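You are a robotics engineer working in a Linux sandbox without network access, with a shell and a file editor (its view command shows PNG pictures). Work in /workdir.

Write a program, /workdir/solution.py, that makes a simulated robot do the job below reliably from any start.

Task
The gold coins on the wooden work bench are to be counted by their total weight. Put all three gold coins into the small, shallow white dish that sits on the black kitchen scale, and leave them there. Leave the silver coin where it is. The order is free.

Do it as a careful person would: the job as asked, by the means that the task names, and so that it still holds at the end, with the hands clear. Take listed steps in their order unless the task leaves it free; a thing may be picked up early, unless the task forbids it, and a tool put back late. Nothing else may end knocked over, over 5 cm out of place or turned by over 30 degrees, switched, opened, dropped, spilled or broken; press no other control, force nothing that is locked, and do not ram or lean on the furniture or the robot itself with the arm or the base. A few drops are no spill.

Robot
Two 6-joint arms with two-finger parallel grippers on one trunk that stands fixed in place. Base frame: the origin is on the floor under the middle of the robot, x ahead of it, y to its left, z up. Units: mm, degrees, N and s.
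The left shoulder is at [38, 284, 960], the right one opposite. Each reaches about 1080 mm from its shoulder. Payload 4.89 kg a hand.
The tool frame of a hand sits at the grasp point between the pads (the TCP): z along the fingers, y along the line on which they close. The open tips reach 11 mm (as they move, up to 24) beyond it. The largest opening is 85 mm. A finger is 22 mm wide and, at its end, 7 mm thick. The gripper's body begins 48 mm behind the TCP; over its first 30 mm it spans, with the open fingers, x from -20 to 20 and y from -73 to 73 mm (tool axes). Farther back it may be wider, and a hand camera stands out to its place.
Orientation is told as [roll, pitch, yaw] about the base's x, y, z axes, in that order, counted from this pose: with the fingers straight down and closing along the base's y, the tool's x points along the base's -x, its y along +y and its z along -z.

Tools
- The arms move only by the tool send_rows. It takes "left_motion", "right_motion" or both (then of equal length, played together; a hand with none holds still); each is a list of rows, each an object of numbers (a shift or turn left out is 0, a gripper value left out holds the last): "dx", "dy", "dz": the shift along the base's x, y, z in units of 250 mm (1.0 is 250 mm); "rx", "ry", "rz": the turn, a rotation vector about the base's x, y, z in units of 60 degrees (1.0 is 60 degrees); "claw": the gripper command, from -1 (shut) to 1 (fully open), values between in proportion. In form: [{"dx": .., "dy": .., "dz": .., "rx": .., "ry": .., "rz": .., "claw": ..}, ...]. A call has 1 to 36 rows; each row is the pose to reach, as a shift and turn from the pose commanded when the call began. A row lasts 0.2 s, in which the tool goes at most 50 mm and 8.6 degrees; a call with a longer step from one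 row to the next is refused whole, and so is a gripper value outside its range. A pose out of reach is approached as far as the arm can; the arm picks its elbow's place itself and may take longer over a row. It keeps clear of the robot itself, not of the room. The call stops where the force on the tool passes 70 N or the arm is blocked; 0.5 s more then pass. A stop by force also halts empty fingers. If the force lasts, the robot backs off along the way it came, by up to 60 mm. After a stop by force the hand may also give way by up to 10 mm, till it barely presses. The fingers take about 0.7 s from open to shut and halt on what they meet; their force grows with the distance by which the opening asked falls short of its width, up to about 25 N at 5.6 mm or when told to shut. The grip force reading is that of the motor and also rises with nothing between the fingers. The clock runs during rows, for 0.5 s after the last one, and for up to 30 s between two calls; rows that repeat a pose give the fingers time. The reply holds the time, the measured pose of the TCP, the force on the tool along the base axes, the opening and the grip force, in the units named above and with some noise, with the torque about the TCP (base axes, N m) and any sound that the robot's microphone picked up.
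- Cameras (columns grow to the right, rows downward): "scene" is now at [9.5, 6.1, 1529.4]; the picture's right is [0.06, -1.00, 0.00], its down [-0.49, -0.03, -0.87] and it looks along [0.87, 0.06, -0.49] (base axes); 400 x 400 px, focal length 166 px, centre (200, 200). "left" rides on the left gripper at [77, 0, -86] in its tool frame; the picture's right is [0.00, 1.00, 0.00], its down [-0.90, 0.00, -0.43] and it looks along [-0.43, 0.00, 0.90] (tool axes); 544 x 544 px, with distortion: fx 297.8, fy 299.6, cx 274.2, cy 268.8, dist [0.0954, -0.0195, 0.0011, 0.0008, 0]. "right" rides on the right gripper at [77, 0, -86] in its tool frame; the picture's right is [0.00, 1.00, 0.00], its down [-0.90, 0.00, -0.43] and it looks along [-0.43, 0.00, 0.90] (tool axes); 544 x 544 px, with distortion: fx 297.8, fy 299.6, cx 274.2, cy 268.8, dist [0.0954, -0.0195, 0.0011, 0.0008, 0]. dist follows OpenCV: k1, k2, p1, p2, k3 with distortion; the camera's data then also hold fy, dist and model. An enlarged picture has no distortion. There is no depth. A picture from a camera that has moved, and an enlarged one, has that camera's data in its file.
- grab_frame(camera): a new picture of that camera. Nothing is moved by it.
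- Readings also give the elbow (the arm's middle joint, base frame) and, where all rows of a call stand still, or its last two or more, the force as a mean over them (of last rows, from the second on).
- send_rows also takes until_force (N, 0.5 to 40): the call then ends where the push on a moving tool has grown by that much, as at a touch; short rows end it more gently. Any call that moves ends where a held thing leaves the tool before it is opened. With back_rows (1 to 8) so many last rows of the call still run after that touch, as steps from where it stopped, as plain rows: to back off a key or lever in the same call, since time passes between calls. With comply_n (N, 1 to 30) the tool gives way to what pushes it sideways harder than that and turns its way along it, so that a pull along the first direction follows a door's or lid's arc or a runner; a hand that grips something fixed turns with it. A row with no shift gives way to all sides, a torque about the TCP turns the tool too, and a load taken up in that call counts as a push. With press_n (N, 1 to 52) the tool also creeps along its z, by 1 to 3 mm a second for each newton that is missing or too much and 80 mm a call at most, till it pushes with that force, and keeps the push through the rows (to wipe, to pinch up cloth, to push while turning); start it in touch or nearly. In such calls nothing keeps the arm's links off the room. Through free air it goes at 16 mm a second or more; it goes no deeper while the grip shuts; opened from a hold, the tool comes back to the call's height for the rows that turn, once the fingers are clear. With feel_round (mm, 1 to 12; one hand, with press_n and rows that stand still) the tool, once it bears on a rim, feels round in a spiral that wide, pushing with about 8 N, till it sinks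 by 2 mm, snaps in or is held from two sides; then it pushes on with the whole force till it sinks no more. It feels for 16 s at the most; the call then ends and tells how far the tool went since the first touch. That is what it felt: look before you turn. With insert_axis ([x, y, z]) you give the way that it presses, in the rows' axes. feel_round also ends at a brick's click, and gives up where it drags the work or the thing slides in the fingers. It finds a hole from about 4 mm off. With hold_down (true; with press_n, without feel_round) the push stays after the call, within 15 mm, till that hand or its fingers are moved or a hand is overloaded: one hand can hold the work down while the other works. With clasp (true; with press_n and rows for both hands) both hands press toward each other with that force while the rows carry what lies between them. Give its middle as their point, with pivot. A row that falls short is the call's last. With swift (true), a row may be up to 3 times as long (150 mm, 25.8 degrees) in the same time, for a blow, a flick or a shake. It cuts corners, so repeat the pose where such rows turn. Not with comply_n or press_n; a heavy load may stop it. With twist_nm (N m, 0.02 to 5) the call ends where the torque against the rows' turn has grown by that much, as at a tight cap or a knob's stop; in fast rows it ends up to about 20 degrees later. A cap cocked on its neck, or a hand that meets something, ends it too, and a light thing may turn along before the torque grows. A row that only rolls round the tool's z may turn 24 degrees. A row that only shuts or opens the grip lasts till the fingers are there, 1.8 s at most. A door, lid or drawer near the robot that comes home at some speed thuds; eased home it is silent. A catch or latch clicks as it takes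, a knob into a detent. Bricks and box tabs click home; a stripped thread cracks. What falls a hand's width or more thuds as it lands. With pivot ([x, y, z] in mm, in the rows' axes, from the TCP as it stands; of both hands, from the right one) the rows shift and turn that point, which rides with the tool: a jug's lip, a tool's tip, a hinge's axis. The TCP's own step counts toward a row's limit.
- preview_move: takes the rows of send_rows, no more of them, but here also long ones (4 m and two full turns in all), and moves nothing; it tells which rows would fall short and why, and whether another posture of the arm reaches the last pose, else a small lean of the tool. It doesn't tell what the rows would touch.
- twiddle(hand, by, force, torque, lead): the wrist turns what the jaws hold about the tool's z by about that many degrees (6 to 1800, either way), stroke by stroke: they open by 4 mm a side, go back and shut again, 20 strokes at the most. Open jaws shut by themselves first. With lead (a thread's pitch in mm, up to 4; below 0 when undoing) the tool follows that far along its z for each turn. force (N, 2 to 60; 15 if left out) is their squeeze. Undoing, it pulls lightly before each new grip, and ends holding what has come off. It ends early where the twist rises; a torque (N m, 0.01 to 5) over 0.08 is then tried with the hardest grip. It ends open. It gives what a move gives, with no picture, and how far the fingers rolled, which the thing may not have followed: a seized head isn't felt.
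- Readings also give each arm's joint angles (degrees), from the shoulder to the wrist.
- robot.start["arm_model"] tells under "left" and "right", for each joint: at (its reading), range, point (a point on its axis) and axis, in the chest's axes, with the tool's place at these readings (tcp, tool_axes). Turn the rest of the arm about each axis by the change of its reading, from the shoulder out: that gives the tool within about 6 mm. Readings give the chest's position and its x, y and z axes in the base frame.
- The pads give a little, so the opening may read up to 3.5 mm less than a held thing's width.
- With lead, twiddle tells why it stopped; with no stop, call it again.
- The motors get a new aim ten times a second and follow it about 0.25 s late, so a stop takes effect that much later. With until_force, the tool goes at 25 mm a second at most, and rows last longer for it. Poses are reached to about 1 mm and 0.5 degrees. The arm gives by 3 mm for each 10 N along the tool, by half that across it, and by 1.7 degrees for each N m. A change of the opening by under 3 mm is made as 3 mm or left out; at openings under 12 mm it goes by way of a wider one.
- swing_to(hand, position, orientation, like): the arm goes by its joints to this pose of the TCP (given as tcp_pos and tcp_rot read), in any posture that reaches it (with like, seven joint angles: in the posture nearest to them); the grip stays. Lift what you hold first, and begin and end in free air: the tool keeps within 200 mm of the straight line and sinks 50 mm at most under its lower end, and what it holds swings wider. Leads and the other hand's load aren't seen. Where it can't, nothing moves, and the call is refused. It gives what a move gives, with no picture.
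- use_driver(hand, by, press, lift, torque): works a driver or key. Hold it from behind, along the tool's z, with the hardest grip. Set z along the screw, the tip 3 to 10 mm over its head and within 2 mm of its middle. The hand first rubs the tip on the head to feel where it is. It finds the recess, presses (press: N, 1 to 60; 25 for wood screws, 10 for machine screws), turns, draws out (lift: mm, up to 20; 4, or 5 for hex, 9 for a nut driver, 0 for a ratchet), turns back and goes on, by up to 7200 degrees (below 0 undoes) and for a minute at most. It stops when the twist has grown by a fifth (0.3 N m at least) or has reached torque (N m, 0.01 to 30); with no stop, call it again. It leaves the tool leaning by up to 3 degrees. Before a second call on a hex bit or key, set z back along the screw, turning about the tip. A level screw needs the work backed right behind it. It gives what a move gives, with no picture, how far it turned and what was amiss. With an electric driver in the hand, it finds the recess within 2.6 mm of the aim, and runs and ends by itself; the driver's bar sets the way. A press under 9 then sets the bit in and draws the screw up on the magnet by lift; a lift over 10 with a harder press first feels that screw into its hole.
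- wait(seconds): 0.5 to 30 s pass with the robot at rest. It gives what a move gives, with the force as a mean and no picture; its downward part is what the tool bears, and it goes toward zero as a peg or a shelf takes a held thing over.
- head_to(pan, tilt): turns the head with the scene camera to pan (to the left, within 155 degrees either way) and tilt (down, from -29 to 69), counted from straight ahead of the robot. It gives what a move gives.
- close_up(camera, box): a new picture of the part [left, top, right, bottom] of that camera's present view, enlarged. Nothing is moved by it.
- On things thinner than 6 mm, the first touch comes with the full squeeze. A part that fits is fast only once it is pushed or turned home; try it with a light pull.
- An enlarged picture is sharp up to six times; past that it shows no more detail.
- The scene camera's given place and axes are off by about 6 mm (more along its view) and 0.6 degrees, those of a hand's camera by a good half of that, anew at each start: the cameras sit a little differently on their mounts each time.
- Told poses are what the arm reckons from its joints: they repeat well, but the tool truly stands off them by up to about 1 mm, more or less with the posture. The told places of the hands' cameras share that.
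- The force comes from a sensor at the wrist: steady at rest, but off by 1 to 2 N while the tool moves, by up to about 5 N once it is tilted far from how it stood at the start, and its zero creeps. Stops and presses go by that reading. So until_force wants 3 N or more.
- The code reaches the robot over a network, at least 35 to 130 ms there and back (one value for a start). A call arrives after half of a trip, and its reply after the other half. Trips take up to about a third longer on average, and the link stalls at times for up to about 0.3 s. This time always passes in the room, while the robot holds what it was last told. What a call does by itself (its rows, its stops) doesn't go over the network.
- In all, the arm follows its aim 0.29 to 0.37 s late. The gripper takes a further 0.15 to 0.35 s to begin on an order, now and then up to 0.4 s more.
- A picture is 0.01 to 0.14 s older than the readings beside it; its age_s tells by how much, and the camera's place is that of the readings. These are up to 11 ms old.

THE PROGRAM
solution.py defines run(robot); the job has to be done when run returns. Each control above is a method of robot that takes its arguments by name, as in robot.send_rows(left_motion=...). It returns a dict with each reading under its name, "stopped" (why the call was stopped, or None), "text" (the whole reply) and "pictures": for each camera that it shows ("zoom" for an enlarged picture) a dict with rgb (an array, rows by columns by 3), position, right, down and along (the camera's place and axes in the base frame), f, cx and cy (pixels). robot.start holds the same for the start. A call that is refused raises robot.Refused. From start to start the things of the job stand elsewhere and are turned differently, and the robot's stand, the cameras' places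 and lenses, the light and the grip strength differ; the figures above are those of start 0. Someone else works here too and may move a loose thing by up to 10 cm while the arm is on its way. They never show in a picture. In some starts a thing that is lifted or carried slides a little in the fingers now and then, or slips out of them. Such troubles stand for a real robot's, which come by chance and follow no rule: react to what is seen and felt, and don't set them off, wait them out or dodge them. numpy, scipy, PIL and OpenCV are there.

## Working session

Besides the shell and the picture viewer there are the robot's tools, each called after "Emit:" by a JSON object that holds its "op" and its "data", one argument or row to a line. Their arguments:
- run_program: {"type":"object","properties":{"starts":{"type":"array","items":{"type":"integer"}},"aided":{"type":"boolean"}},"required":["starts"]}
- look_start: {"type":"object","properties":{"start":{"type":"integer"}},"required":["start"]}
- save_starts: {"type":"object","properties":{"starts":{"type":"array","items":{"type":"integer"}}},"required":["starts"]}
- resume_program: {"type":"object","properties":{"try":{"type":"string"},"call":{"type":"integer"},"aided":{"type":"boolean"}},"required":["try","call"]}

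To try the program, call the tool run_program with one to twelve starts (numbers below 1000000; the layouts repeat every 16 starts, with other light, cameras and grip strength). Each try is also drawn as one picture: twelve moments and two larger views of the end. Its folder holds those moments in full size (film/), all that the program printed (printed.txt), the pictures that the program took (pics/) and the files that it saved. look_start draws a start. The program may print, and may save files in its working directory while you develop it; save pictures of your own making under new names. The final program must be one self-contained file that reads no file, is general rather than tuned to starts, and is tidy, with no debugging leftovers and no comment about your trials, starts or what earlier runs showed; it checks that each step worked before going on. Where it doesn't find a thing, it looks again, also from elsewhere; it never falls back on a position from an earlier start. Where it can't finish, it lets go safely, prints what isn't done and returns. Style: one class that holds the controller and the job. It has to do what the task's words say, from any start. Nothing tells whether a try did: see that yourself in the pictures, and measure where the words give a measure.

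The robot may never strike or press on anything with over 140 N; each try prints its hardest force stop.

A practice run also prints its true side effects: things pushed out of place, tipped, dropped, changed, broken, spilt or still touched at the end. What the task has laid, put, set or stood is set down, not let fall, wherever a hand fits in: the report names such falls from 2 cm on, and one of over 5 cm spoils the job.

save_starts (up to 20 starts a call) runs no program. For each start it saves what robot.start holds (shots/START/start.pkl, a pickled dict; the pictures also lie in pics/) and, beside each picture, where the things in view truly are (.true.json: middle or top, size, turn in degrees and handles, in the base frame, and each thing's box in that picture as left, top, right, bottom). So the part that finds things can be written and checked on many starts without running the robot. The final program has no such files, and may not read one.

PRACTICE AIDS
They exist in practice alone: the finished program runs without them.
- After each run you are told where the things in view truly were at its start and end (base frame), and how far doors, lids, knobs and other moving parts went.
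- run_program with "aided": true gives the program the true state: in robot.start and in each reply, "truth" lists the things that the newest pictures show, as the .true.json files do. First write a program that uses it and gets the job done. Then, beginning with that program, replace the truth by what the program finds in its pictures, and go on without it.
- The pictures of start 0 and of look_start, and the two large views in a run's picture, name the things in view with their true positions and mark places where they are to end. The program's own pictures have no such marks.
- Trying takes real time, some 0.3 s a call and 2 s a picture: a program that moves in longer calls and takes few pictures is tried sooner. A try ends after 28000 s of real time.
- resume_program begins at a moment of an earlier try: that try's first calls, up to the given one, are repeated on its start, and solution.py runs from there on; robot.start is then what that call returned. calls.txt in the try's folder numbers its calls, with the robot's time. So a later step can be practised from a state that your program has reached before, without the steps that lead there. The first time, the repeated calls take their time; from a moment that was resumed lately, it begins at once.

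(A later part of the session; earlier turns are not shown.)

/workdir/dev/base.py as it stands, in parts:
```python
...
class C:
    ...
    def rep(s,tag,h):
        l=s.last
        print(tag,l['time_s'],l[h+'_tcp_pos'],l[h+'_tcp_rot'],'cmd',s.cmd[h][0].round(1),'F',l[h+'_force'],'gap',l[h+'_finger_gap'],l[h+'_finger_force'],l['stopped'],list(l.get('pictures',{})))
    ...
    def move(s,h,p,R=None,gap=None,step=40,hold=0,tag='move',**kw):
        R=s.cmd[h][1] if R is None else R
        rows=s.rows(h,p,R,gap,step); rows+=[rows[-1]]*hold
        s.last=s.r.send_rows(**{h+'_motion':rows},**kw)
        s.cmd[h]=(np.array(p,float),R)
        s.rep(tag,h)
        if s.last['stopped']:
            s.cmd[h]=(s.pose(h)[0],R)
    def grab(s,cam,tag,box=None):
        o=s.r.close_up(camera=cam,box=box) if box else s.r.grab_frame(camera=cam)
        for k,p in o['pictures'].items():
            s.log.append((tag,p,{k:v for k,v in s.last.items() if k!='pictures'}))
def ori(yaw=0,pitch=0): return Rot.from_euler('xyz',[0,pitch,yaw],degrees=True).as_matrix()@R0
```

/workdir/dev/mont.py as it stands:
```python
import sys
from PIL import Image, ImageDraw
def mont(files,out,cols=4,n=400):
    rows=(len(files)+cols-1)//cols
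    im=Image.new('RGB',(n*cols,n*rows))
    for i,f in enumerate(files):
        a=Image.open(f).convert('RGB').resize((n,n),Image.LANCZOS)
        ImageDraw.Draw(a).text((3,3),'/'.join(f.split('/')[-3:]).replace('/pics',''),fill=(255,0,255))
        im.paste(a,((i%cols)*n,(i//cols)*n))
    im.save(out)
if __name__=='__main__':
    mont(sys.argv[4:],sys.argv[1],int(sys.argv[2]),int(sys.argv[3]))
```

Emit:
{"op": "run_program", "data": {
  "starts": [0],
  "aided": true
}}

```text
start 0: the program ran to its end; ended at 90 s after 70 calls; force stops 0; side effects: none; picture: runs/003_start0/film.png
truly, at the start (base frame, mm): coin middle [750.0, -134.0, 801.0], turned -146.0 degrees; cake dish top [808.0, 0.0, 822.0], turned -90.0 degrees; coin middle [813.0, 149.0, 801.0], turned 116.0 degrees; coin middle [885.0, -233.0, 801.0], turned 12.0 degrees; coin middle [728.0, 270.0, 801.0], turned -90.0 degrees; kitchen scale tare button middle [702.0, -55.0, 819.0], slid to -0.0 (shut 0.0, open 2.0)
truly, at the end (base frame, mm): coin middle [751.0, -130.0, 801.0], turned -149.0 degrees; cake dish top [808.0, 0.0, 822.0], turned -90.0 degrees; coin middle [813.0, 149.0, 801.0], turned 116.0 degrees; coin middle [885.0, -233.0, 801.0], turned 12.0 degrees; kitchen scale tare button middle [702.0, -55.0, 819.0], slid to -0.0 (shut 0.0, open 2.0); kitchen scale middle [788.0, 0.0, 809.0], turned -90.0 degrees; sauce dish middle [808.0, 0.0, 830.0], turned -90.0 degrees; tea spoon drawer middle [846.0, -50.0, 667.0], slid to 0.0 (shut 0.0, open 328.0); coin middle [728.0, 270.0, 801.0], turned -90.0 degrees; clip drawer middle [846.0, -478.0, 667.0], slid to 0.0 (shut 0.0, open 328.0); takeaway cup middle [1070.0, -440.0, 848.0], turned -90.0 degrees
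truly, parts that move: kitchen scale tare button slides from 0 (shut) to 2 (open) mm: -0 at the start, -0 to -0 on the way, -0 at the end; tea spoon drawer slides from 0 (shut) to 328 (open) mm: 0 at the start, 0 to 0 on the way, 0 at the end; cup sealer power switch turns from -10 (shut) to 10 (open) degrees: -10 at the start, -10 to -10 on the way, -10 at the end; clip drawer slides from 0 (shut) to 328 (open) mm: 0 at the start, 0 to 0 on the way, 0 at the end
9, 860.0] [0.0, -0.4, 0.0] cmd [ 750. -130.  860.] F [0.0, -0.2, 0.1] gap 32.7 0.2 None []
   COIN [751.0, -128.0, 801.0] 0
move 65.9 [751.3, -127.7, 826.9] [0.0, -0.3, 0.0] cmd [ 751. -128.  827.] F [0.1, 0.0, 0.3] gap 32.7 0.2 None []
touch 67.8 [751.2, -127.7, 823.3] [0.0, -0.4, 0.0] cmd [ 751. -128.  815.] F [0.1, -0.2, 0.5] gap 32.7 0.0 stopped in row 6 (right hand): the force on the tool changed by as much as was asked; the commanded pose now lies on the row's line, as far along as the tool got []
pre 68.9 [751.2, -127.7, 823.3] [0.0, -0.4, 0.0] cmd [ 751.2 -127.7  823.3] F [-0.4, -0.2, 0.3] gap 32.7 0.1 None []
close 71.4 [751.3, -127.7, 825.7] [0.0, -0.4, 0.0] cmd [ 751.2 -127.7  823.3] F [-0.2, 0.2, 5.5] gap 0.0 15.2 None []
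lift 72.7 [751.3, -127.6, 832.7] [0.0, -0.4, 0.0] cmd [ 751.2 -127.7  833.3] F [0.0, -0.1, 0.4] gap 0.0 20.0 stopped in row 4 (right hand): the held thing left the tool; the commanded pose is now the measured one []
   COIN [751.0, -128.0, 801.0] 0
down 74.2 [751.2, -127.4, 825.6] [0.0, -0.4, 0.0] cmd [ 751.2 -127.7  824.3] F [-0.4, -0.6, 4.7] gap 0.0 14.9 None []
open 76.8 [751.2, -127.4, 825.8] [0.0, -0.4, 0.0] cmd [ 751.2 -127.7  824.3] F [0.4, 0.5, 0.6] gap 32.7 0.0 None []
=== pre 2 gap 23
move 77.8 [751.3, -127.7, 859.6] [0.0, -0.4, 0.0] cmd [ 751. -128.  860.] F [0.1, 0.3, 0.3] gap 32.7 0.1 None []
   COIN [751.0, -128.0, 801.0] 0
move 78.9 [751.1, -127.7, 826.6] [0.0, -0.3, 0.0] cmd [ 751. -128.  827.] F [0.5, 0.1, 0.3] gap 32.7 0.1 None []
touch 80.7 [750.9, -127.9, 823.3] [0.0, -0.3, 0.0] cmd [ 751. -128.  815.] F [0.3, -0.1, 0.7] gap 32.7 0.0 stopped in row 6 (right hand): the force on the tool changed by as much as was asked; the commanded pose now lies on the row's line, as far along as the tool got []
pre 81.8 [750.9, -127.9, 823.3] [0.0, -0.3, 0.0] cmd [ 750.9 -127.9  821.3] F [-0.8, -0.4, 4.6] gap 32.7 0.1 None []
close 84.0 [751.9, -129.1, 824.4] [-0.3, -0.6, 0.0] cmd [ 750.9 -127.9  821.3] F [-0.4, -0.1, 1.9] gap 22.7 0.4 stopped in row 4 (right hand): the held thing left the tool; the commanded pose is now the measured one []
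lift 85.6 [750.7, -128.1, 833.0] [-0.2, -0.6, 0.0] cmd [ 750.9 -127.9  833.3] F [0.7, -0.1, 0.1] gap 22.7 0.1 None []
   COIN [751.0, -130.0, 801.0] 0
down 87.1 [750.3, -128.0, 825.7] [-0.3, -0.6, 0.0] cmd [ 750.9 -127.9  824.3] F [-1.1, -0.1, 4.0] gap 22.7 0.1 None []
open 89.6 [750.4, -128.0, 825.8] [-0.3, -0.6, 0.0] cmd [ 750.9 -127.9  824.3] F [0.0, -0.1, -0.1] gap 32.7 0.1 None []
```

```bash
cd /workdir; d=$(ls -d runs/* | tail -1); grep -vE '^(move|down)' $d/printed.txt | cut -c1-150
```

```text
=== pre 0 gap 22
   COIN [750.0, -134.0, 801.0] 0
touch 5.9 [750.0, -134.2, 823.1] [-0.1, 0.0, -0.1] cmd [ 750. -134.  815.] F [0.2, 0.1, 0.9] gap 32.7 0.1 stopped in row 6 (right hand): the force on 
pre 7.1 [750.0, -134.2, 823.1] [-0.1, 0.0, 0.0] cmd [ 750.  -134.2  823.1] F [0.3, 0.3, 0.6] gap 32.7 0.0 None []
close 9.5 [750.6, -133.9, 825.4] [0.0, -0.2, 0.0] cmd [ 750.  -134.2  823.1] F [-0.6, -0.8, 4.9] gap 21.9 0.1 None []
lift 11.1 [749.6, -134.2, 832.9] [0.0, -0.2, 0.0] cmd [ 750.  -134.2  833.1] F [0.2, -0.2, 0.1] gap 21.9 0.0 None []
   COIN [750.0, -134.0, 801.0] 0
open 14.5 [750.3, -134.1, 824.2] [0.0, -0.2, 0.0] cmd [ 750.  -134.2  824.1] F [0.0, 0.1, 0.4] gap 33.2 0.0 None []
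=== pre 1 gap 22
   COIN [751.0, -133.0, 801.0] 0
touch 18.5 [750.9, -133.2, 823.2] [0.0, -0.1, 0.0] cmd [ 751. -133.  815.] F [0.6, 0.3, 0.8] gap 33.2 0.1 stopped in row 6 (right hand): the force on 
pre 19.7 [750.8, -133.2, 823.2] [0.0, -0.1, 0.0] cmd [ 750.9 -133.2  822.2] F [-0.1, 0.0, 2.9] gap 33.2 0.0 None []
close 21.9 [751.1, -132.7, 825.8] [0.0, -0.2, 0.0] cmd [ 750.9 -133.2  822.2] F [0.1, 0.0, 1.7] gap 21.9 0.0 stopped in row 4 (right hand): the held t
lift 23.3 [751.1, -134.0, 832.4] [0.0, -0.2, 0.0] cmd [ 750.9 -133.2  833.2] F [0.3, -0.2, 0.0] gap 21.9 0.1 None []
   COIN [751.0, -133.0, 801.0] 0
open 26.8 [751.3, -133.9, 823.5] [0.1, -0.2, 0.0] cmd [ 750.9 -133.2  824.2] F [0.6, 0.6, 0.2] gap 32.7 0.0 None []
=== pre -1 gap 22
   COIN [750.0, -132.0, 801.0] 0
touch 30.6 [749.8, -132.1, 823.3] [0.1, -0.2, 0.0] cmd [ 750. -132.  815.] F [0.5, 0.1, 0.3] gap 32.7 0.2 stopped in row 6 (right hand): the force on 
pre 31.8 [749.8, -132.1, 824.4] [0.1, -0.2, 0.0] cmd [ 749.8 -132.1  824.3] F [0.3, 0.1, 0.0] gap 32.7 0.0 None []
close 34.0 [749.8, -132.1, 825.4] [0.1, -0.3, 0.0] cmd [ 749.8 -132.1  824.3] F [0.1, -0.3, 2.6] gap 21.9 0.4 None []
lift 35.3 [749.9, -132.0, 833.0] [0.1, -0.2, 0.0] cmd [ 749.8 -132.1  833.3] F [-0.2, -0.3, -0.3] gap 21.9 0.0 None []
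   COIN [750.0, -132.0, 801.0] 0
open 38.8 [750.7, -132.0, 824.3] [0.1, -0.2, 0.0] cmd [ 749.8 -132.1  824.3] F [-0.1, 0.2, 0.2] gap 32.7 0.0 None []
=== pre 1 gap 19
   COIN [750.0, -132.0, 801.0] 0
touch 42.7 [750.7, -131.8, 823.4] [0.1, -0.2, 0.0] cmd [ 750. -132.  815.] F [0.1, -0.1, 1.3] gap 32.7 0.0 stopped in row 6 (right hand): the force on
pre 43.9 [750.7, -131.8, 823.4] [0.0, -0.2, 0.0] cmd [ 750.7 -131.8  822.4] F [0.1, 0.3, 3.3] gap 32.7 0.2 None []
close 45.9 [750.3, -132.1, 826.4] [0.1, -0.4, 0.0] cmd [ 750.7 -131.8  822.4] F [0.8, -0.3, 3.1] gap 14.3 0.2 stopped in row 1 (right hand): the held 
lift 47.3 [750.8, -132.0, 832.8] [0.1, -0.5, 0.0] cmd [ 750.7 -131.8  833.4] F [-0.1, -0.5, 0.4] gap 19.7 0.0 None []
   COIN [750.0, -131.0, 801.0] 0
open 51.3 [750.7, -131.8, 826.0] [0.1, -0.4, 0.0] cmd [ 750.7 -131.8  824.4] F [-0.1, 0.2, 0.8] gap 32.7 0.0 None []
=== pre 1 gap 0
   COIN [750.0, -131.0, 801.0] 0
touch 55.1 [750.7, -130.7, 823.5] [0.0, -0.4, 0.0] cmd [ 750. -131.  815.] F [0.3, 0.0, 1.4] gap 32.7 0.3 stopped in row 6 (right hand): the force on 
pre 56.3 [750.7, -130.7, 823.5] [0.0, -0.4, 0.0] cmd [ 750.7 -130.7  822.5] F [0.0, 0.2, 3.2] gap 32.7 0.3 None []
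close 58.9 [750.6, -130.7, 825.7] [0.0, -0.4, 0.0] cmd [ 750.7 -130.7  822.5] F [-0.5, 0.2, 8.6] gap 0.0 14.7 None []
lift 60.3 [750.3, -130.6, 832.7] [0.0, -0.4, 0.0] cmd [ 750.7 -130.7  833.5] F [0.5, -0.2, 0.5] gap 0.0 17.8 stopped in row 4 (right hand): the held t
   COIN [750.0, -130.0, 801.0] 0
open 63.8 [750.3, -130.7, 824.9] [0.0, -0.4, 0.0] cmd [ 750.7 -130.7  824.5] F [-0.1, 0.0, 0.6] gap 32.7 0.1 None []
=== pre 0 gap 0
   COIN [751.0, -128.0, 801.0] 0
touch 67.8 [751.2, -127.7, 823.3] [0.0, -0.4, 0.0] cmd [ 751. -128.  815.] F [0.1, -0.2, 0.5] gap 32.7 0.0 stopped in row 6 (right hand): the force on
pre 68.9 [751.2, -127.7, 823.3] [0.0, -0.4, 0.0] cmd [ 751.2 -127.7  823.3] F [-0.4, -0.2, 0.3] gap 32.7 0.1 None []
close 71.4 [751.3, -127.7, 825.7] [0.0, -0.4, 0.0] cmd [ 751.2 -127.7  823.3] F [-0.2, 0.2, 5.5] gap 0.0 15.2 None []
lift 72.7 [751.3, -127.6, 832.7] [0.0, -0.4, 0.0] cmd [ 751.2 -127.7  833.3] F [0.0, -0.1, 0.4] gap 0.0 20.0 stopped in row 4 (right hand): the held t
   COIN [751.0, -128.0, 801.0] 0
open 76.8 [751.2, -127.4, 825.8] [0.0, -0.4, 0.0] cmd [ 751.2 -127.7  824.3] F [0.4, 0.5, 0.6] gap 32.7 0.0 None []
=== pre 2 gap 23
   COIN [751.0, -128.0, 801.0] 0
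touch 80.7 [750.9, -127.9, 823.3] [0.0, -0.3, 0.0] cmd [ 751. -128.  815.] F [0.3, -0.1, 0.7] gap 32.7 0.0 stopped in row 6 (right hand): the force on
pre 81.8 [750.9, -127.9, 823.3] [0.0, -0.3, 0.0] cmd [ 750.9 -127.9  821.3] F [-0.8, -0.4, 4.6] gap 32.7 0.1 None []
close 84.0 [751.9, -129.1, 824.4] [-0.3, -0.6, 0.0] cmd [ 750.9 -127.9  821.3] F [-0.4, -0.1, 1.9] gap 22.7 0.4 stopped in row 4 (right hand): the hel
lift 85.6 [750.7, -128.1, 833.0] [-0.2, -0.6, 0.0] cmd [ 750.9 -127.9  833.3] F [0.7, -0.1, 0.1] gap 22.7 0.1 None []
   COIN [751.0, -130.0, 801.0] 0
open 89.6 [750.4, -128.0, 825.8] [-0.3, -0.6, 0.0] cmd [ 750.9 -127.9  824.3] F [0.0, -0.1, -0.1] gap 32.7 0.1 None []
```

```bash
cd /workdir; cat dev/base.py > solution.py; cat >> solution.py <<'EOF'
def coinpos(c,h,near):
    o=c.r.grab_frame(camera=h)
    T=o['truth']; T=T['things'] if isinstance(T,dict) else T
    cs=[t for t in T if t['name']=='coin']
    t=min(cs,key=lambda t:np.linalg.norm(np.array(t['centre'])-near))
    print('   COIN',t['centre'],t['tilt'])
    return np.array(t['centre'])
def run(robot):
    c=C(robot)
    T=robot.start['truth']
    T=T['things'] if isinstance(T,dict) else T
    coins=[np.array(t['centre']) for t in T if t['name']=='coin']
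    h='right'
    p=coins[0]
    first=True
    for pre,g,pitch in [(0,25,0),(0,24.5,0),(0,24,0),(0,23.5,0),(4,24,0),(6,22,0),(0,24,-15),(0,22,-15),(1,22,-30)]:
        print('=== pre',pre,'gap',g,'pitch',pitch)
        R=ori(0,pitch)
        corner=R@np.array([9. if pitch else 0,0,23.3])
        c.move(h,[p[0]-corner[0],p[1],860],R,gap=31)
        p=coinpos(c,h,p)
        b=np.array([p[0],p[1],800])-corner
        c.move(h,b+[0,0,5])
        c.move(h,b+[0,0,-8],step=1,until_force=3,tag='touch')
        q=c.cmd[h][0]
        if pre: c.move(h,q+[0,0,-pre],hold=1,tag='pre')
        if first: c.grab(h,'z',[210,250,330,370]); first=False
        c.move(h,q+[0,0,-pre],gap=g,hold=4,tag='close')
        c.grab(h,'z',[210,250,330,370])
        c.move(h,q+[0,0,10],step=3,tag='lift')
        p=coinpos(c,h,p)
        c.move(h,q+[0,0,2],step=3,tag='down')
        c.move(h,q+[0,0,2],gap=31,hold=3,tag='open')
EOF
```

```text
(no output)
```

Emit:
{"op": "run_program", "data": {
  "starts": [0],
  "aided": true
}}

```text
start 0: the program ran to its end; ended at 112 s after 94 calls; force stops 0; side effects: none; picture: runs/004_start0/film.png
truly, at the start (base frame, mm): coin middle [750.0, -134.0, 801.0], turned -146.0 degrees; cake dish top [808.0, 0.0, 822.0], turned -90.0 degrees; coin middle [813.0, 149.0, 801.0], turned 116.0 degrees; coin middle [885.0, -233.0, 801.0], turned 12.0 degrees; coin middle [728.0, 270.0, 801.0], turned -90.0 degrees; kitchen scale tare button middle [702.0, -55.0, 819.0], slid to -0.0 (shut 0.0, open 2.0)
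truly, at the end (base frame, mm): coin middle [751.0, -128.0, 801.0], turned -145.0 degrees; cake dish top [808.0, 0.0, 822.0], turned -90.0 degrees; coin middle [813.0, 149.0, 801.0], turned 116.0 degrees; coin middle [885.0, -233.0, 801.0], turned 12.0 degrees; kitchen scale tare button middle [702.0, -55.0, 819.0], slid to -0.0 (shut 0.0, open 2.0); kitchen scale middle [788.0, 0.0, 809.0], turned -90.0 degrees; sauce dish middle [808.0, 0.0, 830.0], turned -90.0 degrees; tea spoon drawer middle [846.0, -50.0, 667.0], slid to 0.0 (shut 0.0, open 328.0); cup sealer power switch middle [1076.0, -205.0, 817.0], turned to -10.0 degrees (shut -10.0, open 10.0); takeaway cup middle [980.0, -390.0, 848.0], turned -90.0 degrees; coin middle [728.0, 270.0, 801.0], turned -90.0 degrees; clip drawer middle [846.0, -478.0, 667.0], slid to 0.0 (shut 0.0, open 328.0); takeaway cup middle [980.0, -490.0, 848.0], turned -90.0 degrees; takeaway cup middle [1070.0, -440.0, 848.0], turned -90.0 degrees
truly, parts that move: kitchen scale tare button slides from 0 (shut) to 2 (open) mm: -0 at the start, -0 to -0 on the way, -0 at the end; tea spoon drawer slides from 0 (shut) to 328 (open) mm: 0 at the start, 0 to 0 on the way, 0 at the end; cup sealer power switch turns from -10 (shut) to 10 (open) degrees: -10 at the start, -10 to -10 on the way, -10 at the end; clip drawer slides from 0 (shut) to 328 (open) mm: 0 at the start, 0 to 0 on the way, 0 at the end
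, 827.4] [-0.2, -15.1, 0.0] cmd [ 752.5 -133.2  827.6] F [0.6, -0.4, -0.1] gap 31.6 0.0 None []
=== pre 0 gap 22 pitch -15
move 88.3 [752.5, -133.1, 859.7] [-0.2, -15.1, 0.0] cmd [ 752.7 -133.   860. ] F [0.7, -0.2, -0.1] gap 31.6 0.1 None []
   COIN [750.0, -133.0, 801.0] 0
move 89.4 [753.1, -133.2, 830.2] [-0.2, -15.1, 0.0] cmd [ 752.7 -133.   829.8] F [0.1, -0.5, 0.1] gap 31.6 0.1 None []
touch 91.5 [752.5, -133.2, 825.6] [-0.1, -15.1, 0.0] cmd [ 752.7 -133.   816.8] F [0.6, -0.5, 1.1] gap 31.6 0.1 stopped in row 7 (right hand): the force on the tool changed by as much as was asked; the commanded pose now lies on the row's line, as far along as the tool got []
close 93.7 [753.1, -132.8, 827.4] [-0.1, -15.2, 0.0] cmd [ 752.5 -133.2  825.6] F [-0.6, -1.2, 5.5] gap 21.6 0.1 None []
lift 95.4 [753.0, -133.0, 835.3] [-0.1, -15.2, 0.0] cmd [ 752.5 -133.2  835.6] F [-0.6, -0.2, -1.2] gap 21.6 0.1 None []
   COIN [751.0, -132.0, 801.0] 0
down 96.9 [753.2, -133.0, 827.9] [-0.1, -15.2, 0.0] cmd [ 752.5 -133.2  827.6] F [0.2, -0.4, 0.7] gap 21.6 0.0 None []
open 98.9 [753.0, -133.0, 827.6] [-0.1, -15.2, 0.0] cmd [ 752.5 -133.2  827.6] F [0.6, -0.4, 0.0] gap 31.6 0.1 None []
=== pre 1 gap 22 pitch -30
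move 100.0 [747.8, -131.9, 860.4] [-0.2, -30.0, 0.1] cmd [ 747.1 -132.   860. ] F [-0.1, -0.8, -1.0] gap 31.6 0.1 None []
   COIN [751.0, -132.0, 801.0] 0
move 101.2 [746.9, -131.6, 830.0] [-0.3, -30.0, 0.1] cmd [ 747.1 -132.   829.7] F [0.3, -1.0, -0.5] gap 31.6 0.0 None []
touch 103.3 [747.1, -131.5, 825.7] [-0.2, -30.0, 0.1] cmd [ 747.1 -132.   816.7] F [0.8, -0.8, 0.2] gap 31.6 0.1 stopped in row 7 (right hand): the force on the tool changed by as much as was asked; the commanded pose now lies on the row's line, as far along as the tool got []
pre 104.4 [747.1, -131.5, 825.7] [-0.2, -30.0, 0.1] cmd [ 747.1 -131.5  824.7] F [0.3, -1.1, 1.7] gap 31.6 0.1 None []
close 106.9 [747.4, -131.3, 827.8] [0.2, -30.4, -0.1] cmd [ 747.1 -131.5  824.7] F [0.2, -1.5, 1.4] gap 21.9 0.0 stopped in row 5 (right hand): the held thing left the tool; the commanded pose is now the measured one []
lift 108.4 [747.0, -131.2, 834.6] [0.1, -30.4, -0.1] cmd [ 747.1 -131.5  835.7] F [0.1, -0.6, -1.2] gap 22.4 0.0 None []
   COIN [752.0, -129.0, 801.0] 0
down 109.9 [746.8, -131.1, 828.1] [0.2, -30.4, -0.1] cmd [ 747.1 -131.5  827.7] F [0.3, -1.0, 1.2] gap 22.4 0.1 None []
open 111.9 [746.9, -131.2, 827.1] [0.2, -30.4, -0.1] cmd [ 747.1 -131.5  827.7] F [0.0, -0.9, -0.6] gap 31.3 0.1 None []
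```

```bash
cd /workdir; d=$(ls -d runs/* | tail -1); grep -vE '^(move|down|open)' $d/printed.txt | cut -c1-150; python3 dev/mont.py /tmp/a.png 4 450 $d/pics/*zoom.png
```

```text
=== pre 0 gap 25 pitch 0
   COIN [750.0, -134.0, 801.0] 0
touch 6.3 [750.0, -134.1, 823.3] [-0.1, 0.0, -0.1] cmd [ 750.  -134.   815.3] F [0.1, -0.2, 0.8] gap 30.8 0.1 stopped in row 8 (right hand): the force
close 8.6 [750.1, -134.1, 823.6] [-0.1, 0.0, -0.1] cmd [ 750.  -134.1  823.3] F [0.5, 0.1, 1.5] gap 24.8 0.1 None []
lift 10.3 [750.3, -133.8, 833.2] [-0.1, 0.0, -0.1] cmd [ 750.  -134.1  833.3] F [-0.2, -0.2, 0.1] gap 24.8 0.0 None []
   COIN [750.0, -134.0, 801.0] 0
=== pre 0 gap 24.5 pitch 0
   COIN [750.0, -134.0, 801.0] 0
touch 18.1 [749.8, -134.0, 823.6] [-0.1, 0.0, -0.1] cmd [ 750.  -134.   815.3] F [0.3, 0.2, 0.7] gap 30.8 0.0 stopped in row 8 (right hand): the force
close 20.3 [749.7, -133.9, 824.0] [0.0, 0.0, 0.0] cmd [ 749.8 -134.   823.6] F [0.4, 0.3, 1.6] gap 24.8 0.5 None []
lift 22.0 [749.9, -133.9, 833.4] [-0.1, 0.0, -0.1] cmd [ 749.8 -134.   833.6] F [0.2, 0.2, -0.2] gap 24.8 0.1 None []
   COIN [750.0, -134.0, 801.0] 0
=== pre 0 gap 24 pitch 0
   COIN [750.0, -134.0, 801.0] 0
touch 29.6 [750.2, -133.9, 823.5] [-0.1, 0.0, -0.1] cmd [ 750.  -134.   815.3] F [-0.1, -0.4, 0.7] gap 30.8 0.1 stopped in row 7 (right hand): the for
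close 31.8 [750.4, -133.6, 824.3] [0.0, 0.0, -0.1] cmd [ 750.2 -133.9  823.5] F [0.4, 0.6, 2.5] gap 24.3 0.6 None []
lift 33.5 [750.3, -134.1, 833.3] [-0.1, 0.0, 0.0] cmd [ 750.2 -133.9  833.5] F [0.4, -0.5, 0.2] gap 23.5 0.1 None []
   COIN [750.0, -134.0, 801.0] 0
=== pre 0 gap 23.5 pitch 0
   COIN [750.0, -134.0, 801.0] 0
touch 41.1 [750.2, -134.0, 823.4] [0.0, 0.0, -0.1] cmd [ 750.  -134.   815.3] F [0.1, -0.4, 0.9] gap 30.8 0.0 stopped in row 7 (right hand): the force
close 43.3 [750.6, -134.1, 824.5] [0.0, 0.0, -0.1] cmd [ 750.2 -134.   823.4] F [0.1, 0.7, 2.8] gap 24.3 0.5 None []
lift 45.0 [750.3, -134.0, 833.5] [-0.1, 0.0, -0.1] cmd [ 750.2 -134.   833.4] F [-0.2, 0.4, 0.0] gap 23.5 0.1 None []
   COIN [750.0, -134.0, 801.0] 0
=== pre 4 gap 24 pitch 0
   COIN [750.0, -134.0, 801.0] 0
touch 52.7 [749.5, -134.2, 823.3] [0.0, 0.0, -0.1] cmd [ 750.  -134.   815.3] F [-0.3, 0.1, 0.6] gap 30.8 0.1 stopped in row 8 (right hand): the force
pre 53.8 [749.7, -133.9, 823.3] [0.0, 0.0, 0.0] cmd [ 749.5 -134.2  819.3] F [-2.7, -1.1, 8.4] gap 30.8 0.1 None []
close 56.0 [750.4, -133.9, 824.4] [-0.1, -0.2, 0.0] cmd [ 749.5 -134.2  819.3] F [-0.7, -0.3, 10.3] gap 23.5 5.3 None []
lift 58.6 [749.6, -133.9, 833.3] [0.0, -0.1, 0.0] cmd [ 749.5 -134.2  833.3] F [0.1, -0.3, 0.1] gap 24.0 0.0 None []
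   COIN [750.0, -134.0, 801.0] 0
=== pre 6 gap 22 pitch 0
   COIN [750.0, -134.0, 801.0] 0
touch 66.5 [750.6, -133.7, 823.5] [0.0, -0.1, 0.0] cmd [ 750.  -134.   815.3] F [0.3, 0.4, 0.5] gap 31.3 0.0 stopped in row 7 (right hand): the force 
pre 67.7 [750.5, -133.6, 823.4] [-0.1, -0.1, 0.0] cmd [ 750.6 -133.7  817.5] F [-3.2, -0.2, 12.2] gap 31.3 0.8 None []
close 70.7 [751.7, -133.1, 825.6] [0.2, -0.1, 0.0] cmd [ 750.6 -133.7  817.5] F [-0.9, -0.3, 15.2] gap 18.1 0.0 None []
lift 72.5 [750.8, -133.8, 831.3] [-0.2, -0.1, 0.0] cmd [ 750.6 -133.7  833.5] F [0.0, -0.5, 0.0] gap 22.4 0.1 stopped in row 6 (right hand): the held 
   COIN [750.0, -133.0, 801.0] 0
=== pre 0 gap 24 pitch -15
   COIN [750.0, -133.0, 801.0] 0
touch 80.1 [752.5, -133.2, 825.6] [-0.2, -15.1, 0.0] cmd [ 752.7 -133.   816.8] F [0.2, -0.5, 0.2] gap 31.6 0.1 stopped in row 7 (right hand): the for
close 82.3 [752.5, -133.1, 826.1] [-0.1, -15.1, 0.0] cmd [ 752.5 -133.2  825.6] F [0.5, 0.1, 1.0] gap 24.8 0.4 None []
lift 84.0 [752.3, -133.1, 835.0] [-0.2, -15.1, 0.0] cmd [ 752.5 -133.2  835.6] F [0.0, 0.0, -0.1] gap 24.3 0.0 None []
   COIN [750.0, -133.0, 801.0] 0
=== pre 0 gap 22 pitch -15
   COIN [750.0, -133.0, 801.0] 0
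touch 91.5 [752.5, -133.2, 825.6] [-0.1, -15.1, 0.0] cmd [ 752.7 -133.   816.8] F [0.6, -0.5, 1.1] gap 31.6 0.1 stopped in row 7 (right hand): the for
close 93.7 [753.1, -132.8, 827.4] [-0.1, -15.2, 0.0] cmd [ 752.5 -133.2  825.6] F [-0.6, -1.2, 5.5] gap 21.6 0.1 None []
lift 95.4 [753.0, -133.0, 835.3] [-0.1, -15.2, 0.0] cmd [ 752.5 -133.2  835.6] F [-0.6, -0.2, -1.2] gap 21.6 0.1 None []
   COIN [751.0, -132.0, 801.0] 0
=== pre 1 gap 22 pitch -30
   COIN [751.0, -132.0, 801.0] 0
touch 103.3 [747.1, -131.5, 825.7] [-0.2, -30.0, 0.1] cmd [ 747.1 -132.   816.7] F [0.8, -0.8, 0.2] gap 31.6 0.1 stopped in row 7 (right hand): the fo
pre 104.4 [747.1, -131.5, 825.7] [-0.2, -30.0, 0.1] cmd [ 747.1 -131.5  824.7] F [0.3, -1.1, 1.7] gap 31.6 0.1 None []
close 106.9 [747.4, -131.3, 827.8] [0.2, -30.4, -0.1] cmd [ 747.1 -131.5  824.7] F [0.2, -1.5, 1.4] gap 21.9 0.0 stopped in row 5 (right hand): the he
lift 108.4 [747.0, -131.2, 834.6] [0.1, -30.4, -0.1] cmd [ 747.1 -131.5  835.7] F [0.1, -0.6, -1.2] gap 22.4 0.0 None []
   COIN [752.0, -129.0, 801.0] 0
```

View /tmp/a.png

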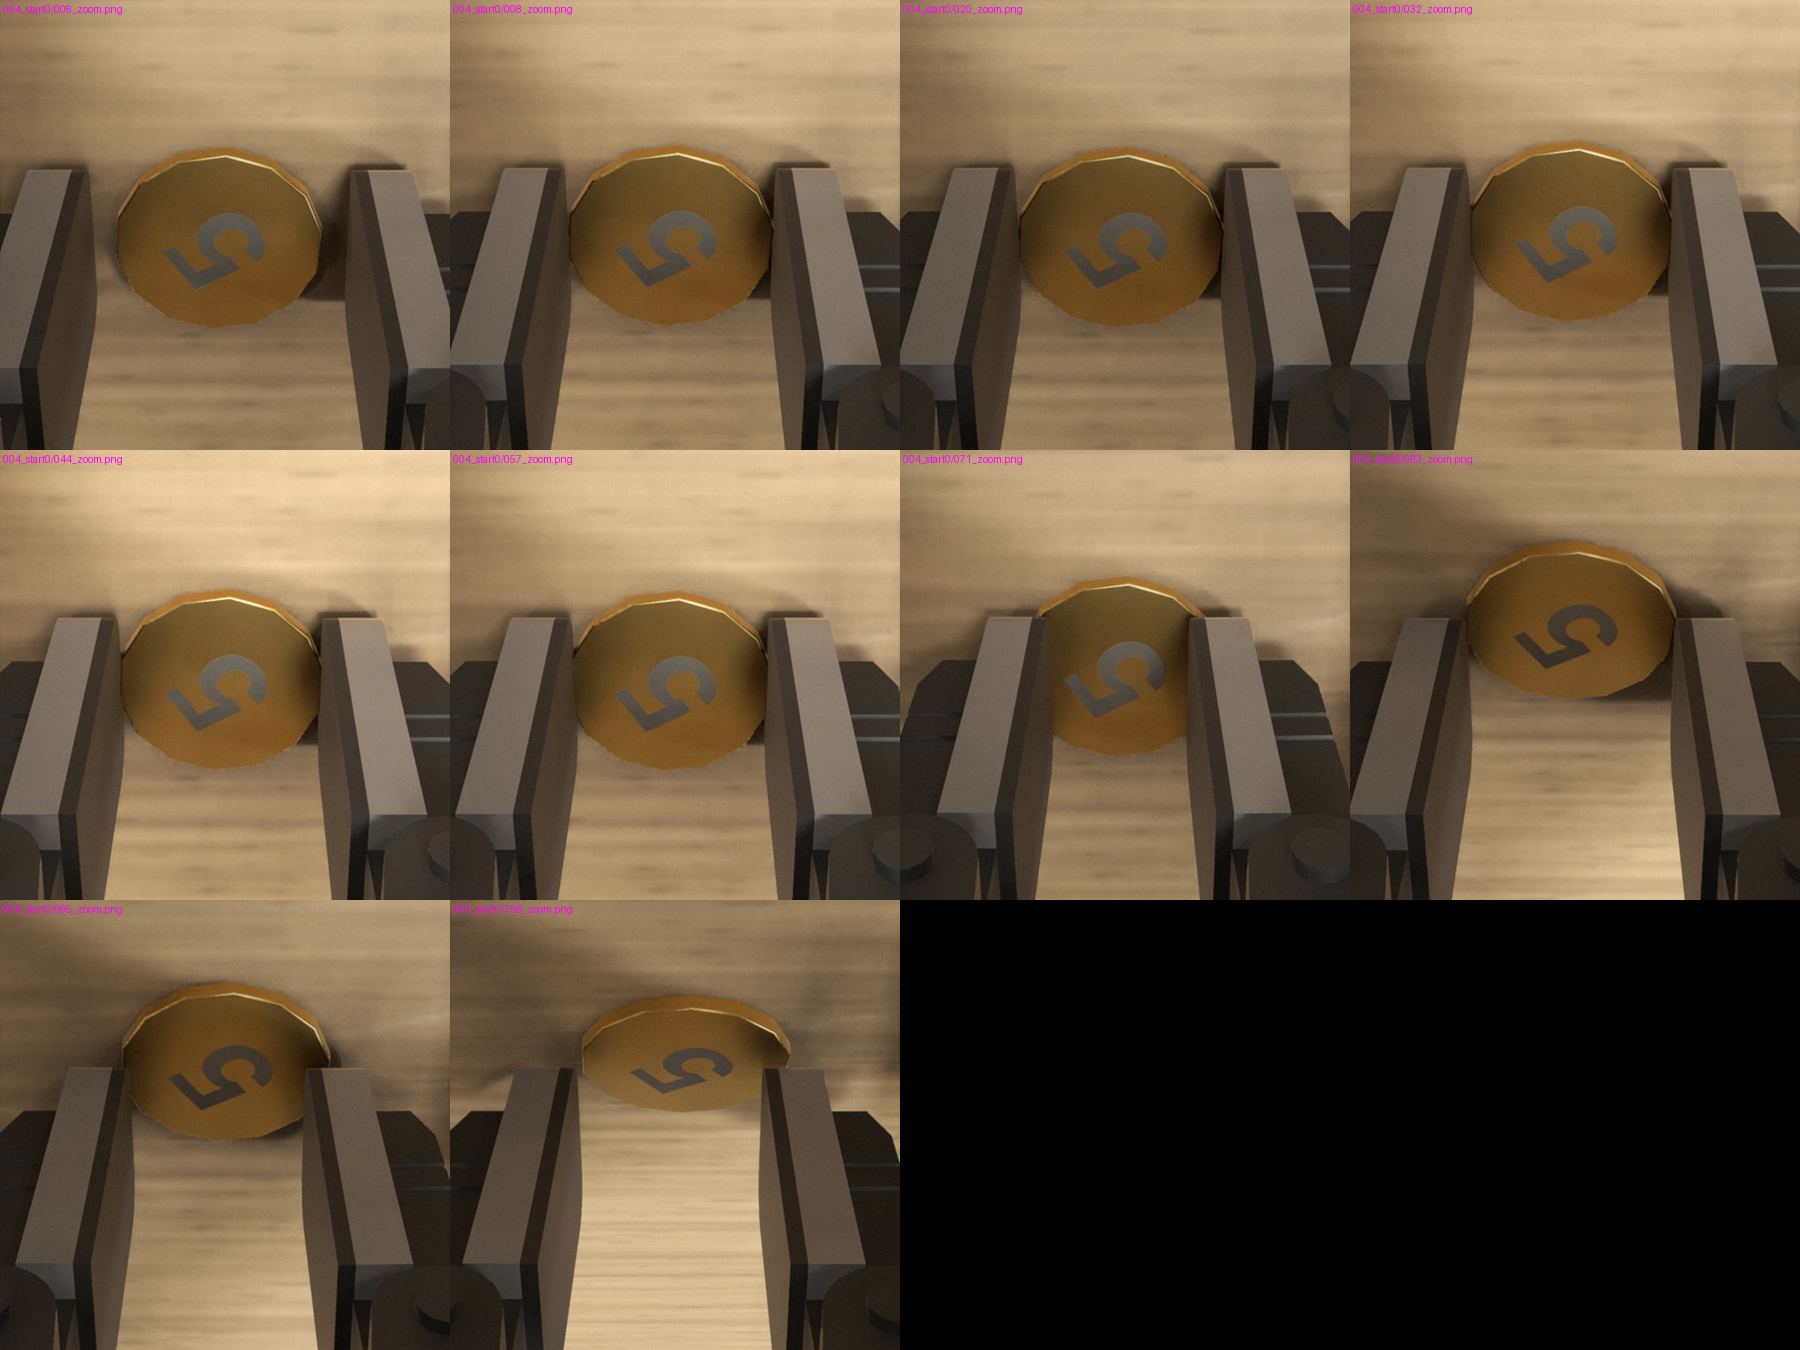

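```bash
cd /workdir; cat >> dev/base.py <<'EOF'
def coinpos(c,h,near):
    o=c.r.grab_frame(camera=h)
    T=o['truth']; T=T['things'] if isinstance(T,dict) else T
    cs=[t for t in T if t['name']=='coin']
    t=min(cs,key=lambda t:np.linalg.norm(np.array(t['centre'])-near))
    print('   COIN',t['centre'],t['tilt'])
    return np.array(t['centre'])
def startcoins(robot):
    T=robot.start['truth']
    T=T['things'] if isinstance(T,dict) else T
    return [np.array(t['centre']) for t in T if t['name']=='coin']
EOF
cat dev/base.py > solution.py; cat >> solution.py <<'EOF'
def run(robot):
    c=C(robot)
    h='right'
    p=startcoins(robot)[0]
    c.move(h,[p[0],p[1],860],ori(),gap=31)
    for g in [27,25,24.5,24,23.5,23,22.5,22,21,20,18,15]:
        print('=== probe',g)
        c.move(h,[p[0],p[1],830],gap=31,hold=2)
        c.move(h,[p[0],p[1],830],gap=g,hold=2)
        c.move(h,[p[0],p[1],821],step=1,hold=2,tag='probe')
    for pre,g in [(10,23.5),(10,22.5),(14,21),(14,0)]:
        print('=== pre',pre,'gap',g)
        c.move(h,[p[0],p[1],860],gap=31)
        p=coinpos(c,h,p)
        c.move(h,[p[0],p[1],828])
        c.move(h,[p[0],p[1],823.3-pre],step=2,hold=1,tag='pre')
        c.move(h,[p[0],p[1],823.3-pre],gap=g,hold=1,tag='close')
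        c.grab(h,'z',[210,250,330,370])
        c.last=robot.wait(seconds=2); c.rep('wait',h)
        c.move(h,[p[0],p[1],835],step=5,tag='lift')
        p=coinpos(c,h,p)
        c.move(h,[p[0],p[1],826],step=3,tag='down')
        c.move(h,[p[0],p[1],826],gap=31,hold=3,tag='open')
    c.move(h,[650,-60,1000],ori(),gap=25)
    c.move('left',[430,60,1000],ori(-30,-65),gap=85)
    c.grab('left','side')
    pic=c.log[-1][1]
    v=np.array([650,-60,980])-pic['position']
    u=pic['cx']+pic['f']*(v@pic['right'])/(v@pic['along']); w=pic['cy']+pic['f']*(v@pic['down'])/(v@pic['along'])
    c.grab('left','side',[int(u-45),int(w-45),int(u+45),int(w+45)])
EOF
```

```text
(no output)
```

Emit:
{"op": "run_program", "data": {
  "starts": [0],
  "aided": true
}}

```text
start 0: the program ran to its end; ended at 144 s after 85 calls; force stops 1, the hardest at 70 N; side effects: none; picture: runs/005_start0/film.png
truly, at the start (base frame, mm): coin middle [750.0, -134.0, 801.0], turned -146.0 degrees; cake dish top [808.0, 0.0, 822.0], turned -90.0 degrees; coin middle [813.0, 149.0, 801.0], turned 116.0 degrees; coin middle [885.0, -233.0, 801.0], turned 12.0 degrees; coin middle [728.0, 270.0, 801.0], turned -90.0 degrees; kitchen scale tare button middle [702.0, -55.0, 819.0], slid to -0.0 (shut 0.0, open 2.0)
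truly, at the end (base frame, mm): coin middle [751.0, -134.0, 801.0], turned -152.0 degrees; cake dish top [808.0, 0.0, 822.0], turned -90.0 degrees; coin middle [813.0, 149.0, 801.0], turned 116.0 degrees; coin middle [885.0, -233.0, 801.0], turned 12.0 degrees; kitchen scale tare button middle [702.0, -55.0, 819.0], slid to -0.0 (shut 0.0, open 2.0); sauce dish middle [808.0, 0.0, 830.0], turned -90.0 degrees; kitchen scale middle [788.0, 0.0, 809.0], turned -90.0 degrees; tea spoon drawer middle [846.0, -50.0, 667.0], slid to 0.0 (shut 0.0, open 328.0)
truly, parts that move: kitchen scale tare button slides from 0 (shut) to 2 (open) mm: -0 at the start, -0 to -0 on the way, -0 at the end; tea spoon drawer slides from 0 (shut) to 328 (open) mm: 0 at the start, 0 to 0 on the way, 0 at the end; cup sealer power switch turns from -10 (shut) to 10 (open) degrees: -10 at the start, -10 to -10 on the way, -10 at the end; clip drawer slides from 0 (shut) to 328 (open) mm: 0 at the start, 0 to 0 on the way, 0 at the end
p 21
move 108.9 [749.6, -130.9, 859.8] [0.1, -0.3, 0.2] cmd [ 750. -131.  860.] F [-0.3, 0.7, 0.3] gap 31.3 0.1 None []
   COIN [750.0, -131.0, 801.0] 0
move 110.0 [750.1, -130.7, 828.5] [0.1, -0.2, 0.2] cmd [ 750. -131.  828.] F [0.1, -0.3, 0.4] gap 31.3 0.1 None []
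pre 114.3 [750.0, -129.9, 823.6] [0.2, -0.2, 0.3] cmd [ 750.  -131.   809.3] F [-7.5, -0.9, 28.0] gap 29.2 3.1 None []
close 115.5 [751.5, -130.7, 826.3] [0.3, -0.1, 0.3] cmd [ 750.  -131.   809.3] F [0.2, -0.5, 4.2] gap 18.1 2.2 stopped in row 1 (right hand): the force on the tool passed its limit at 70 N (the readings are from after the stop); the commanded pose is now the measured one []
wait 118.2 [751.1, -130.4, 825.9] [0.1, -0.1, 0.3] cmd [ 751.5 -130.7  826.3] F [-1.1, 0.4, 5.5] gap 21.6 0.1 None []
lift 119.4 [749.5, -131.3, 832.0] [0.2, -0.1, 0.3] cmd [ 750. -131.  835.] F [-0.1, 0.5, 0.2] gap 21.6 0.1 None []
   COIN [750.0, -133.0, 801.0] 0
down 121.1 [749.2, -133.1, 825.7] [0.2, -0.1, 0.3] cmd [ 750. -133.  826.] F [-1.3, 1.3, 4.7] gap 21.6 0.0 None []
open 123.5 [749.2, -133.1, 825.9] [0.1, 0.0, 0.3] cmd [ 750. -133.  826.] F [0.1, 0.5, 0.1] gap 31.6 0.0 None []
=== pre 14 gap 0
move 124.5 [748.9, -133.0, 856.5] [0.1, 0.0, 0.3] cmd [ 750. -133.  860.] F [0.1, 0.1, -0.1] gap 31.6 0.1 None []
   COIN [750.0, -133.0, 801.0] 0
move 125.6 [749.3, -132.8, 824.9] [0.1, 0.0, 0.3] cmd [ 750. -133.  828.] F [0.1, -0.3, 0.4] gap 31.3 0.0 None []
pre 129.7 [749.3, -132.5, 823.1] [0.1, -0.2, 0.4] cmd [ 750.  -133.   809.3] F [-8.2, -0.8, 33.6] gap 31.3 4.8 None []
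close 131.2 [750.0, -133.1, 823.9] [0.0, -0.3, 0.4] cmd [ 750.  -133.   809.3] F [-5.8, -2.1, 34.3] gap 24.8 25.1 None []
wait 133.9 [750.0, -133.0, 823.9] [0.0, -0.3, 0.4] cmd [ 750.  -133.   809.3] F [-5.6, -2.2, 34.2] gap 24.8 24.3 None []
lift 135.7 [749.0, -133.3, 831.7] [-0.1, 0.1, 0.4] cmd [ 750. -133.  835.] F [0.0, 0.4, 0.4] gap 8.1 1.1 stopped in row 6 (right hand): the held thing left the tool; the commanded pose is now the measured one []
   COIN [751.0, -135.0, 801.0] 0
down 137.2 [751.3, -135.1, 826.0] [-0.1, 0.1, 0.4] cmd [ 751. -135.  826.] F [0.1, 0.5, 0.5] gap 0.0 14.8 None []
open 139.2 [751.3, -135.1, 826.0] [-0.1, 0.1, 0.4] cmd [ 751. -135.  826.] F [0.0, 0.8, 0.5] gap 30.8 0.1 None []
move 141.2 [649.6, -59.7, 999.5] [-0.1, 0.0, 0.4] cmd [ 650.  -60. 1000.] F [0.6, 0.0, 0.1] gap 24.8 0.0 None []
move 144.1 [429.7, 59.8, 1000.1] [0.2, -65.0, -30.0] cmd [ 430.   60. 1000.] F [-1.8, -0.4, 0.4] gap 85.3 0.0 None []
```

```bash
cd /workdir; d=$(ls -d runs/* | tail -1); grep -vE '^(move|down|open)' $d/printed.txt | cut -c1-130; python3 dev/mont.py /tmp/a.png 3 500 $d/pics/*zoom.png $(ls $d/pics/*left.png | tail -1)
```

```text
=== probe 27
probe 8.7 [749.5, -134.2, 823.7] [0.0, -0.1, 0.0] cmd [ 750. -134.  821.] F [-0.7, -0.7, 4.6] gap 26.7 0.0 None []
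=== probe 25
probe 14.7 [749.6, -134.3, 823.8] [0.0, -0.1, 0.0] cmd [ 750. -134.  821.] F [-1.1, -0.2, 6.7] gap 24.8 0.6 None []
=== probe 24.5
probe 20.9 [749.7, -134.4, 823.8] [0.0, -0.1, 0.0] cmd [ 750. -134.  821.] F [-1.4, -0.4, 6.6] gap 24.8 0.1 None []
=== probe 24
probe 27.1 [750.3, -134.4, 823.9] [0.0, -0.1, 0.0] cmd [ 750. -134.  821.] F [0.0, -0.1, 5.9] gap 24.3 1.2 None []
=== probe 23.5
probe 33.3 [750.0, -134.1, 824.4] [0.0, -0.2, 0.0] cmd [ 750. -134.  821.] F [-1.1, -0.5, 6.5] gap 24.3 1.6 None []
=== probe 23
probe 39.5 [750.5, -134.2, 824.7] [0.0, -0.3, 0.0] cmd [ 750. -134.  821.] F [-1.1, -0.5, 7.9] gap 24.0 2.1 None []
=== probe 22.5
probe 45.6 [750.4, -134.3, 824.6] [-0.1, 0.0, 0.0] cmd [ 750. -134.  821.] F [-1.0, -0.1, 7.7] gap 23.5 1.7 None []
=== probe 22
probe 52.5 [750.6, -134.3, 825.1] [-0.2, -0.1, 0.0] cmd [ 750. -134.  821.] F [-1.6, -1.0, 7.6] gap 23.2 1.8 None []
=== probe 21
probe 58.7 [750.3, -133.9, 825.5] [-0.2, -0.2, 0.0] cmd [ 750. -134.  821.] F [-2.0, -0.5, 8.2] gap 20.8 0.0 None []
=== probe 20
probe 64.9 [750.4, -134.2, 825.6] [-0.2, -0.3, 0.0] cmd [ 750. -134.  821.] F [-2.4, -0.8, 10.3] gap 20.0 0.0 None []
=== probe 18
probe 71.0 [750.1, -134.2, 825.9] [-0.2, -0.4, 0.0] cmd [ 750. -134.  821.] F [-2.3, -0.6, 9.7] gap 18.1 0.4 None []
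=== probe 15
probe 77.2 [750.5, -134.2, 825.9] [-0.2, 0.1, 0.0] cmd [ 750. -134.  821.] F [-2.7, -1.1, 11.0] gap 15.1 0.0 None []
=== pre 10 gap 23.5
   COIN [750.0, -134.0, 801.0] 0
pre 83.3 [750.0, -133.0, 822.8] [0.2, -0.1, 0.1] cmd [ 750.  -134.   813.3] F [-3.9, 0.6, 19.9] gap 32.7 1.7 None []
close 86.0 [750.9, -133.8, 823.7] [0.0, -0.4, 0.1] cmd [ 750.  -134.   813.3] F [-0.9, -2.0, 17.8] gap 28.1 0.2 None []
wait 88.7 [751.1, -133.7, 824.0] [0.0, -0.1, 0.1] cmd [ 750.  -134.   813.3] F [-1.8, -1.2, 20.4] gap 24.3 4.9 None []
lift 89.7 [751.2, -133.7, 824.6] [0.0, 0.1, 0.1] cmd [ 750. -134.  835.] F [0.1, -0.3, 3.3] gap 23.5 2.4 stopped in row 1 (right h
   COIN [750.0, -134.0, 801.0] 0
=== pre 10 gap 22.5
   COIN [750.0, -134.0, 801.0] 0
pre 98.2 [750.3, -133.4, 823.5] [-0.1, -0.2, 0.1] cmd [ 750.  -134.   813.3] F [-6.6, -2.4, 24.8] gap 27.5 3.1 None []
close 100.4 [750.7, -133.5, 823.8] [0.1, -0.3, 0.2] cmd [ 750.  -134.   813.3] F [-2.6, 1.1, 23.9] gap 24.8 19.1 None []
wait 103.2 [750.7, -133.5, 823.8] [0.1, -0.3, 0.2] cmd [ 750.  -134.   813.3] F [-3.0, 1.1, 23.7] gap 24.8 19.3 None []
lift 104.6 [750.6, -134.5, 830.1] [0.1, -0.3, 0.2] cmd [ 750. -134.  835.] F [-0.5, 0.0, -0.2] gap 22.4 0.2 stopped in row 5 (righ
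   COIN [750.0, -131.0, 801.0] 0
=== pre 14 gap 21
   COIN [750.0, -131.0, 801.0] 0
pre 114.3 [750.0, -129.9, 823.6] [0.2, -0.2, 0.3] cmd [ 750.  -131.   809.3] F [-7.5, -0.9, 28.0] gap 29.2 3.1 None []
close 115.5 [751.5, -130.7, 826.3] [0.3, -0.1, 0.3] cmd [ 750.  -131.   809.3] F [0.2, -0.5, 4.2] gap 18.1 2.2 stopped in row 1 (r
wait 118.2 [751.1, -130.4, 825.9] [0.1, -0.1, 0.3] cmd [ 751.5 -130.7  826.3] F [-1.1, 0.4, 5.5] gap 21.6 0.1 None []
lift 119.4 [749.5, -131.3, 832.0] [0.2, -0.1, 0.3] cmd [ 750. -131.  835.] F [-0.1, 0.5, 0.2] gap 21.6 0.1 None []
   COIN [750.0, -133.0, 801.0] 0
=== pre 14 gap 0
   COIN [750.0, -133.0, 801.0] 0
pre 129.7 [749.3, -132.5, 823.1] [0.1, -0.2, 0.4] cmd [ 750.  -133.   809.3] F [-8.2, -0.8, 33.6] gap 31.3 4.8 None []
close 131.2 [750.0, -133.1, 823.9] [0.0, -0.3, 0.4] cmd [ 750.  -133.   809.3] F [-5.8, -2.1, 34.3] gap 24.8 25.1 None []
wait 133.9 [750.0, -133.0, 823.9] [0.0, -0.3, 0.4] cmd [ 750.  -133.   809.3] F [-5.6, -2.2, 34.2] gap 24.8 24.3 None []
lift 135.7 [749.0, -133.3, 831.7] [-0.1, 0.1, 0.4] cmd [ 750. -133.  835.] F [0.0, 0.4, 0.4] gap 8.1 1.1 stopped in row 6 (right h
   COIN [751.0, -135.0, 801.0] 0
```

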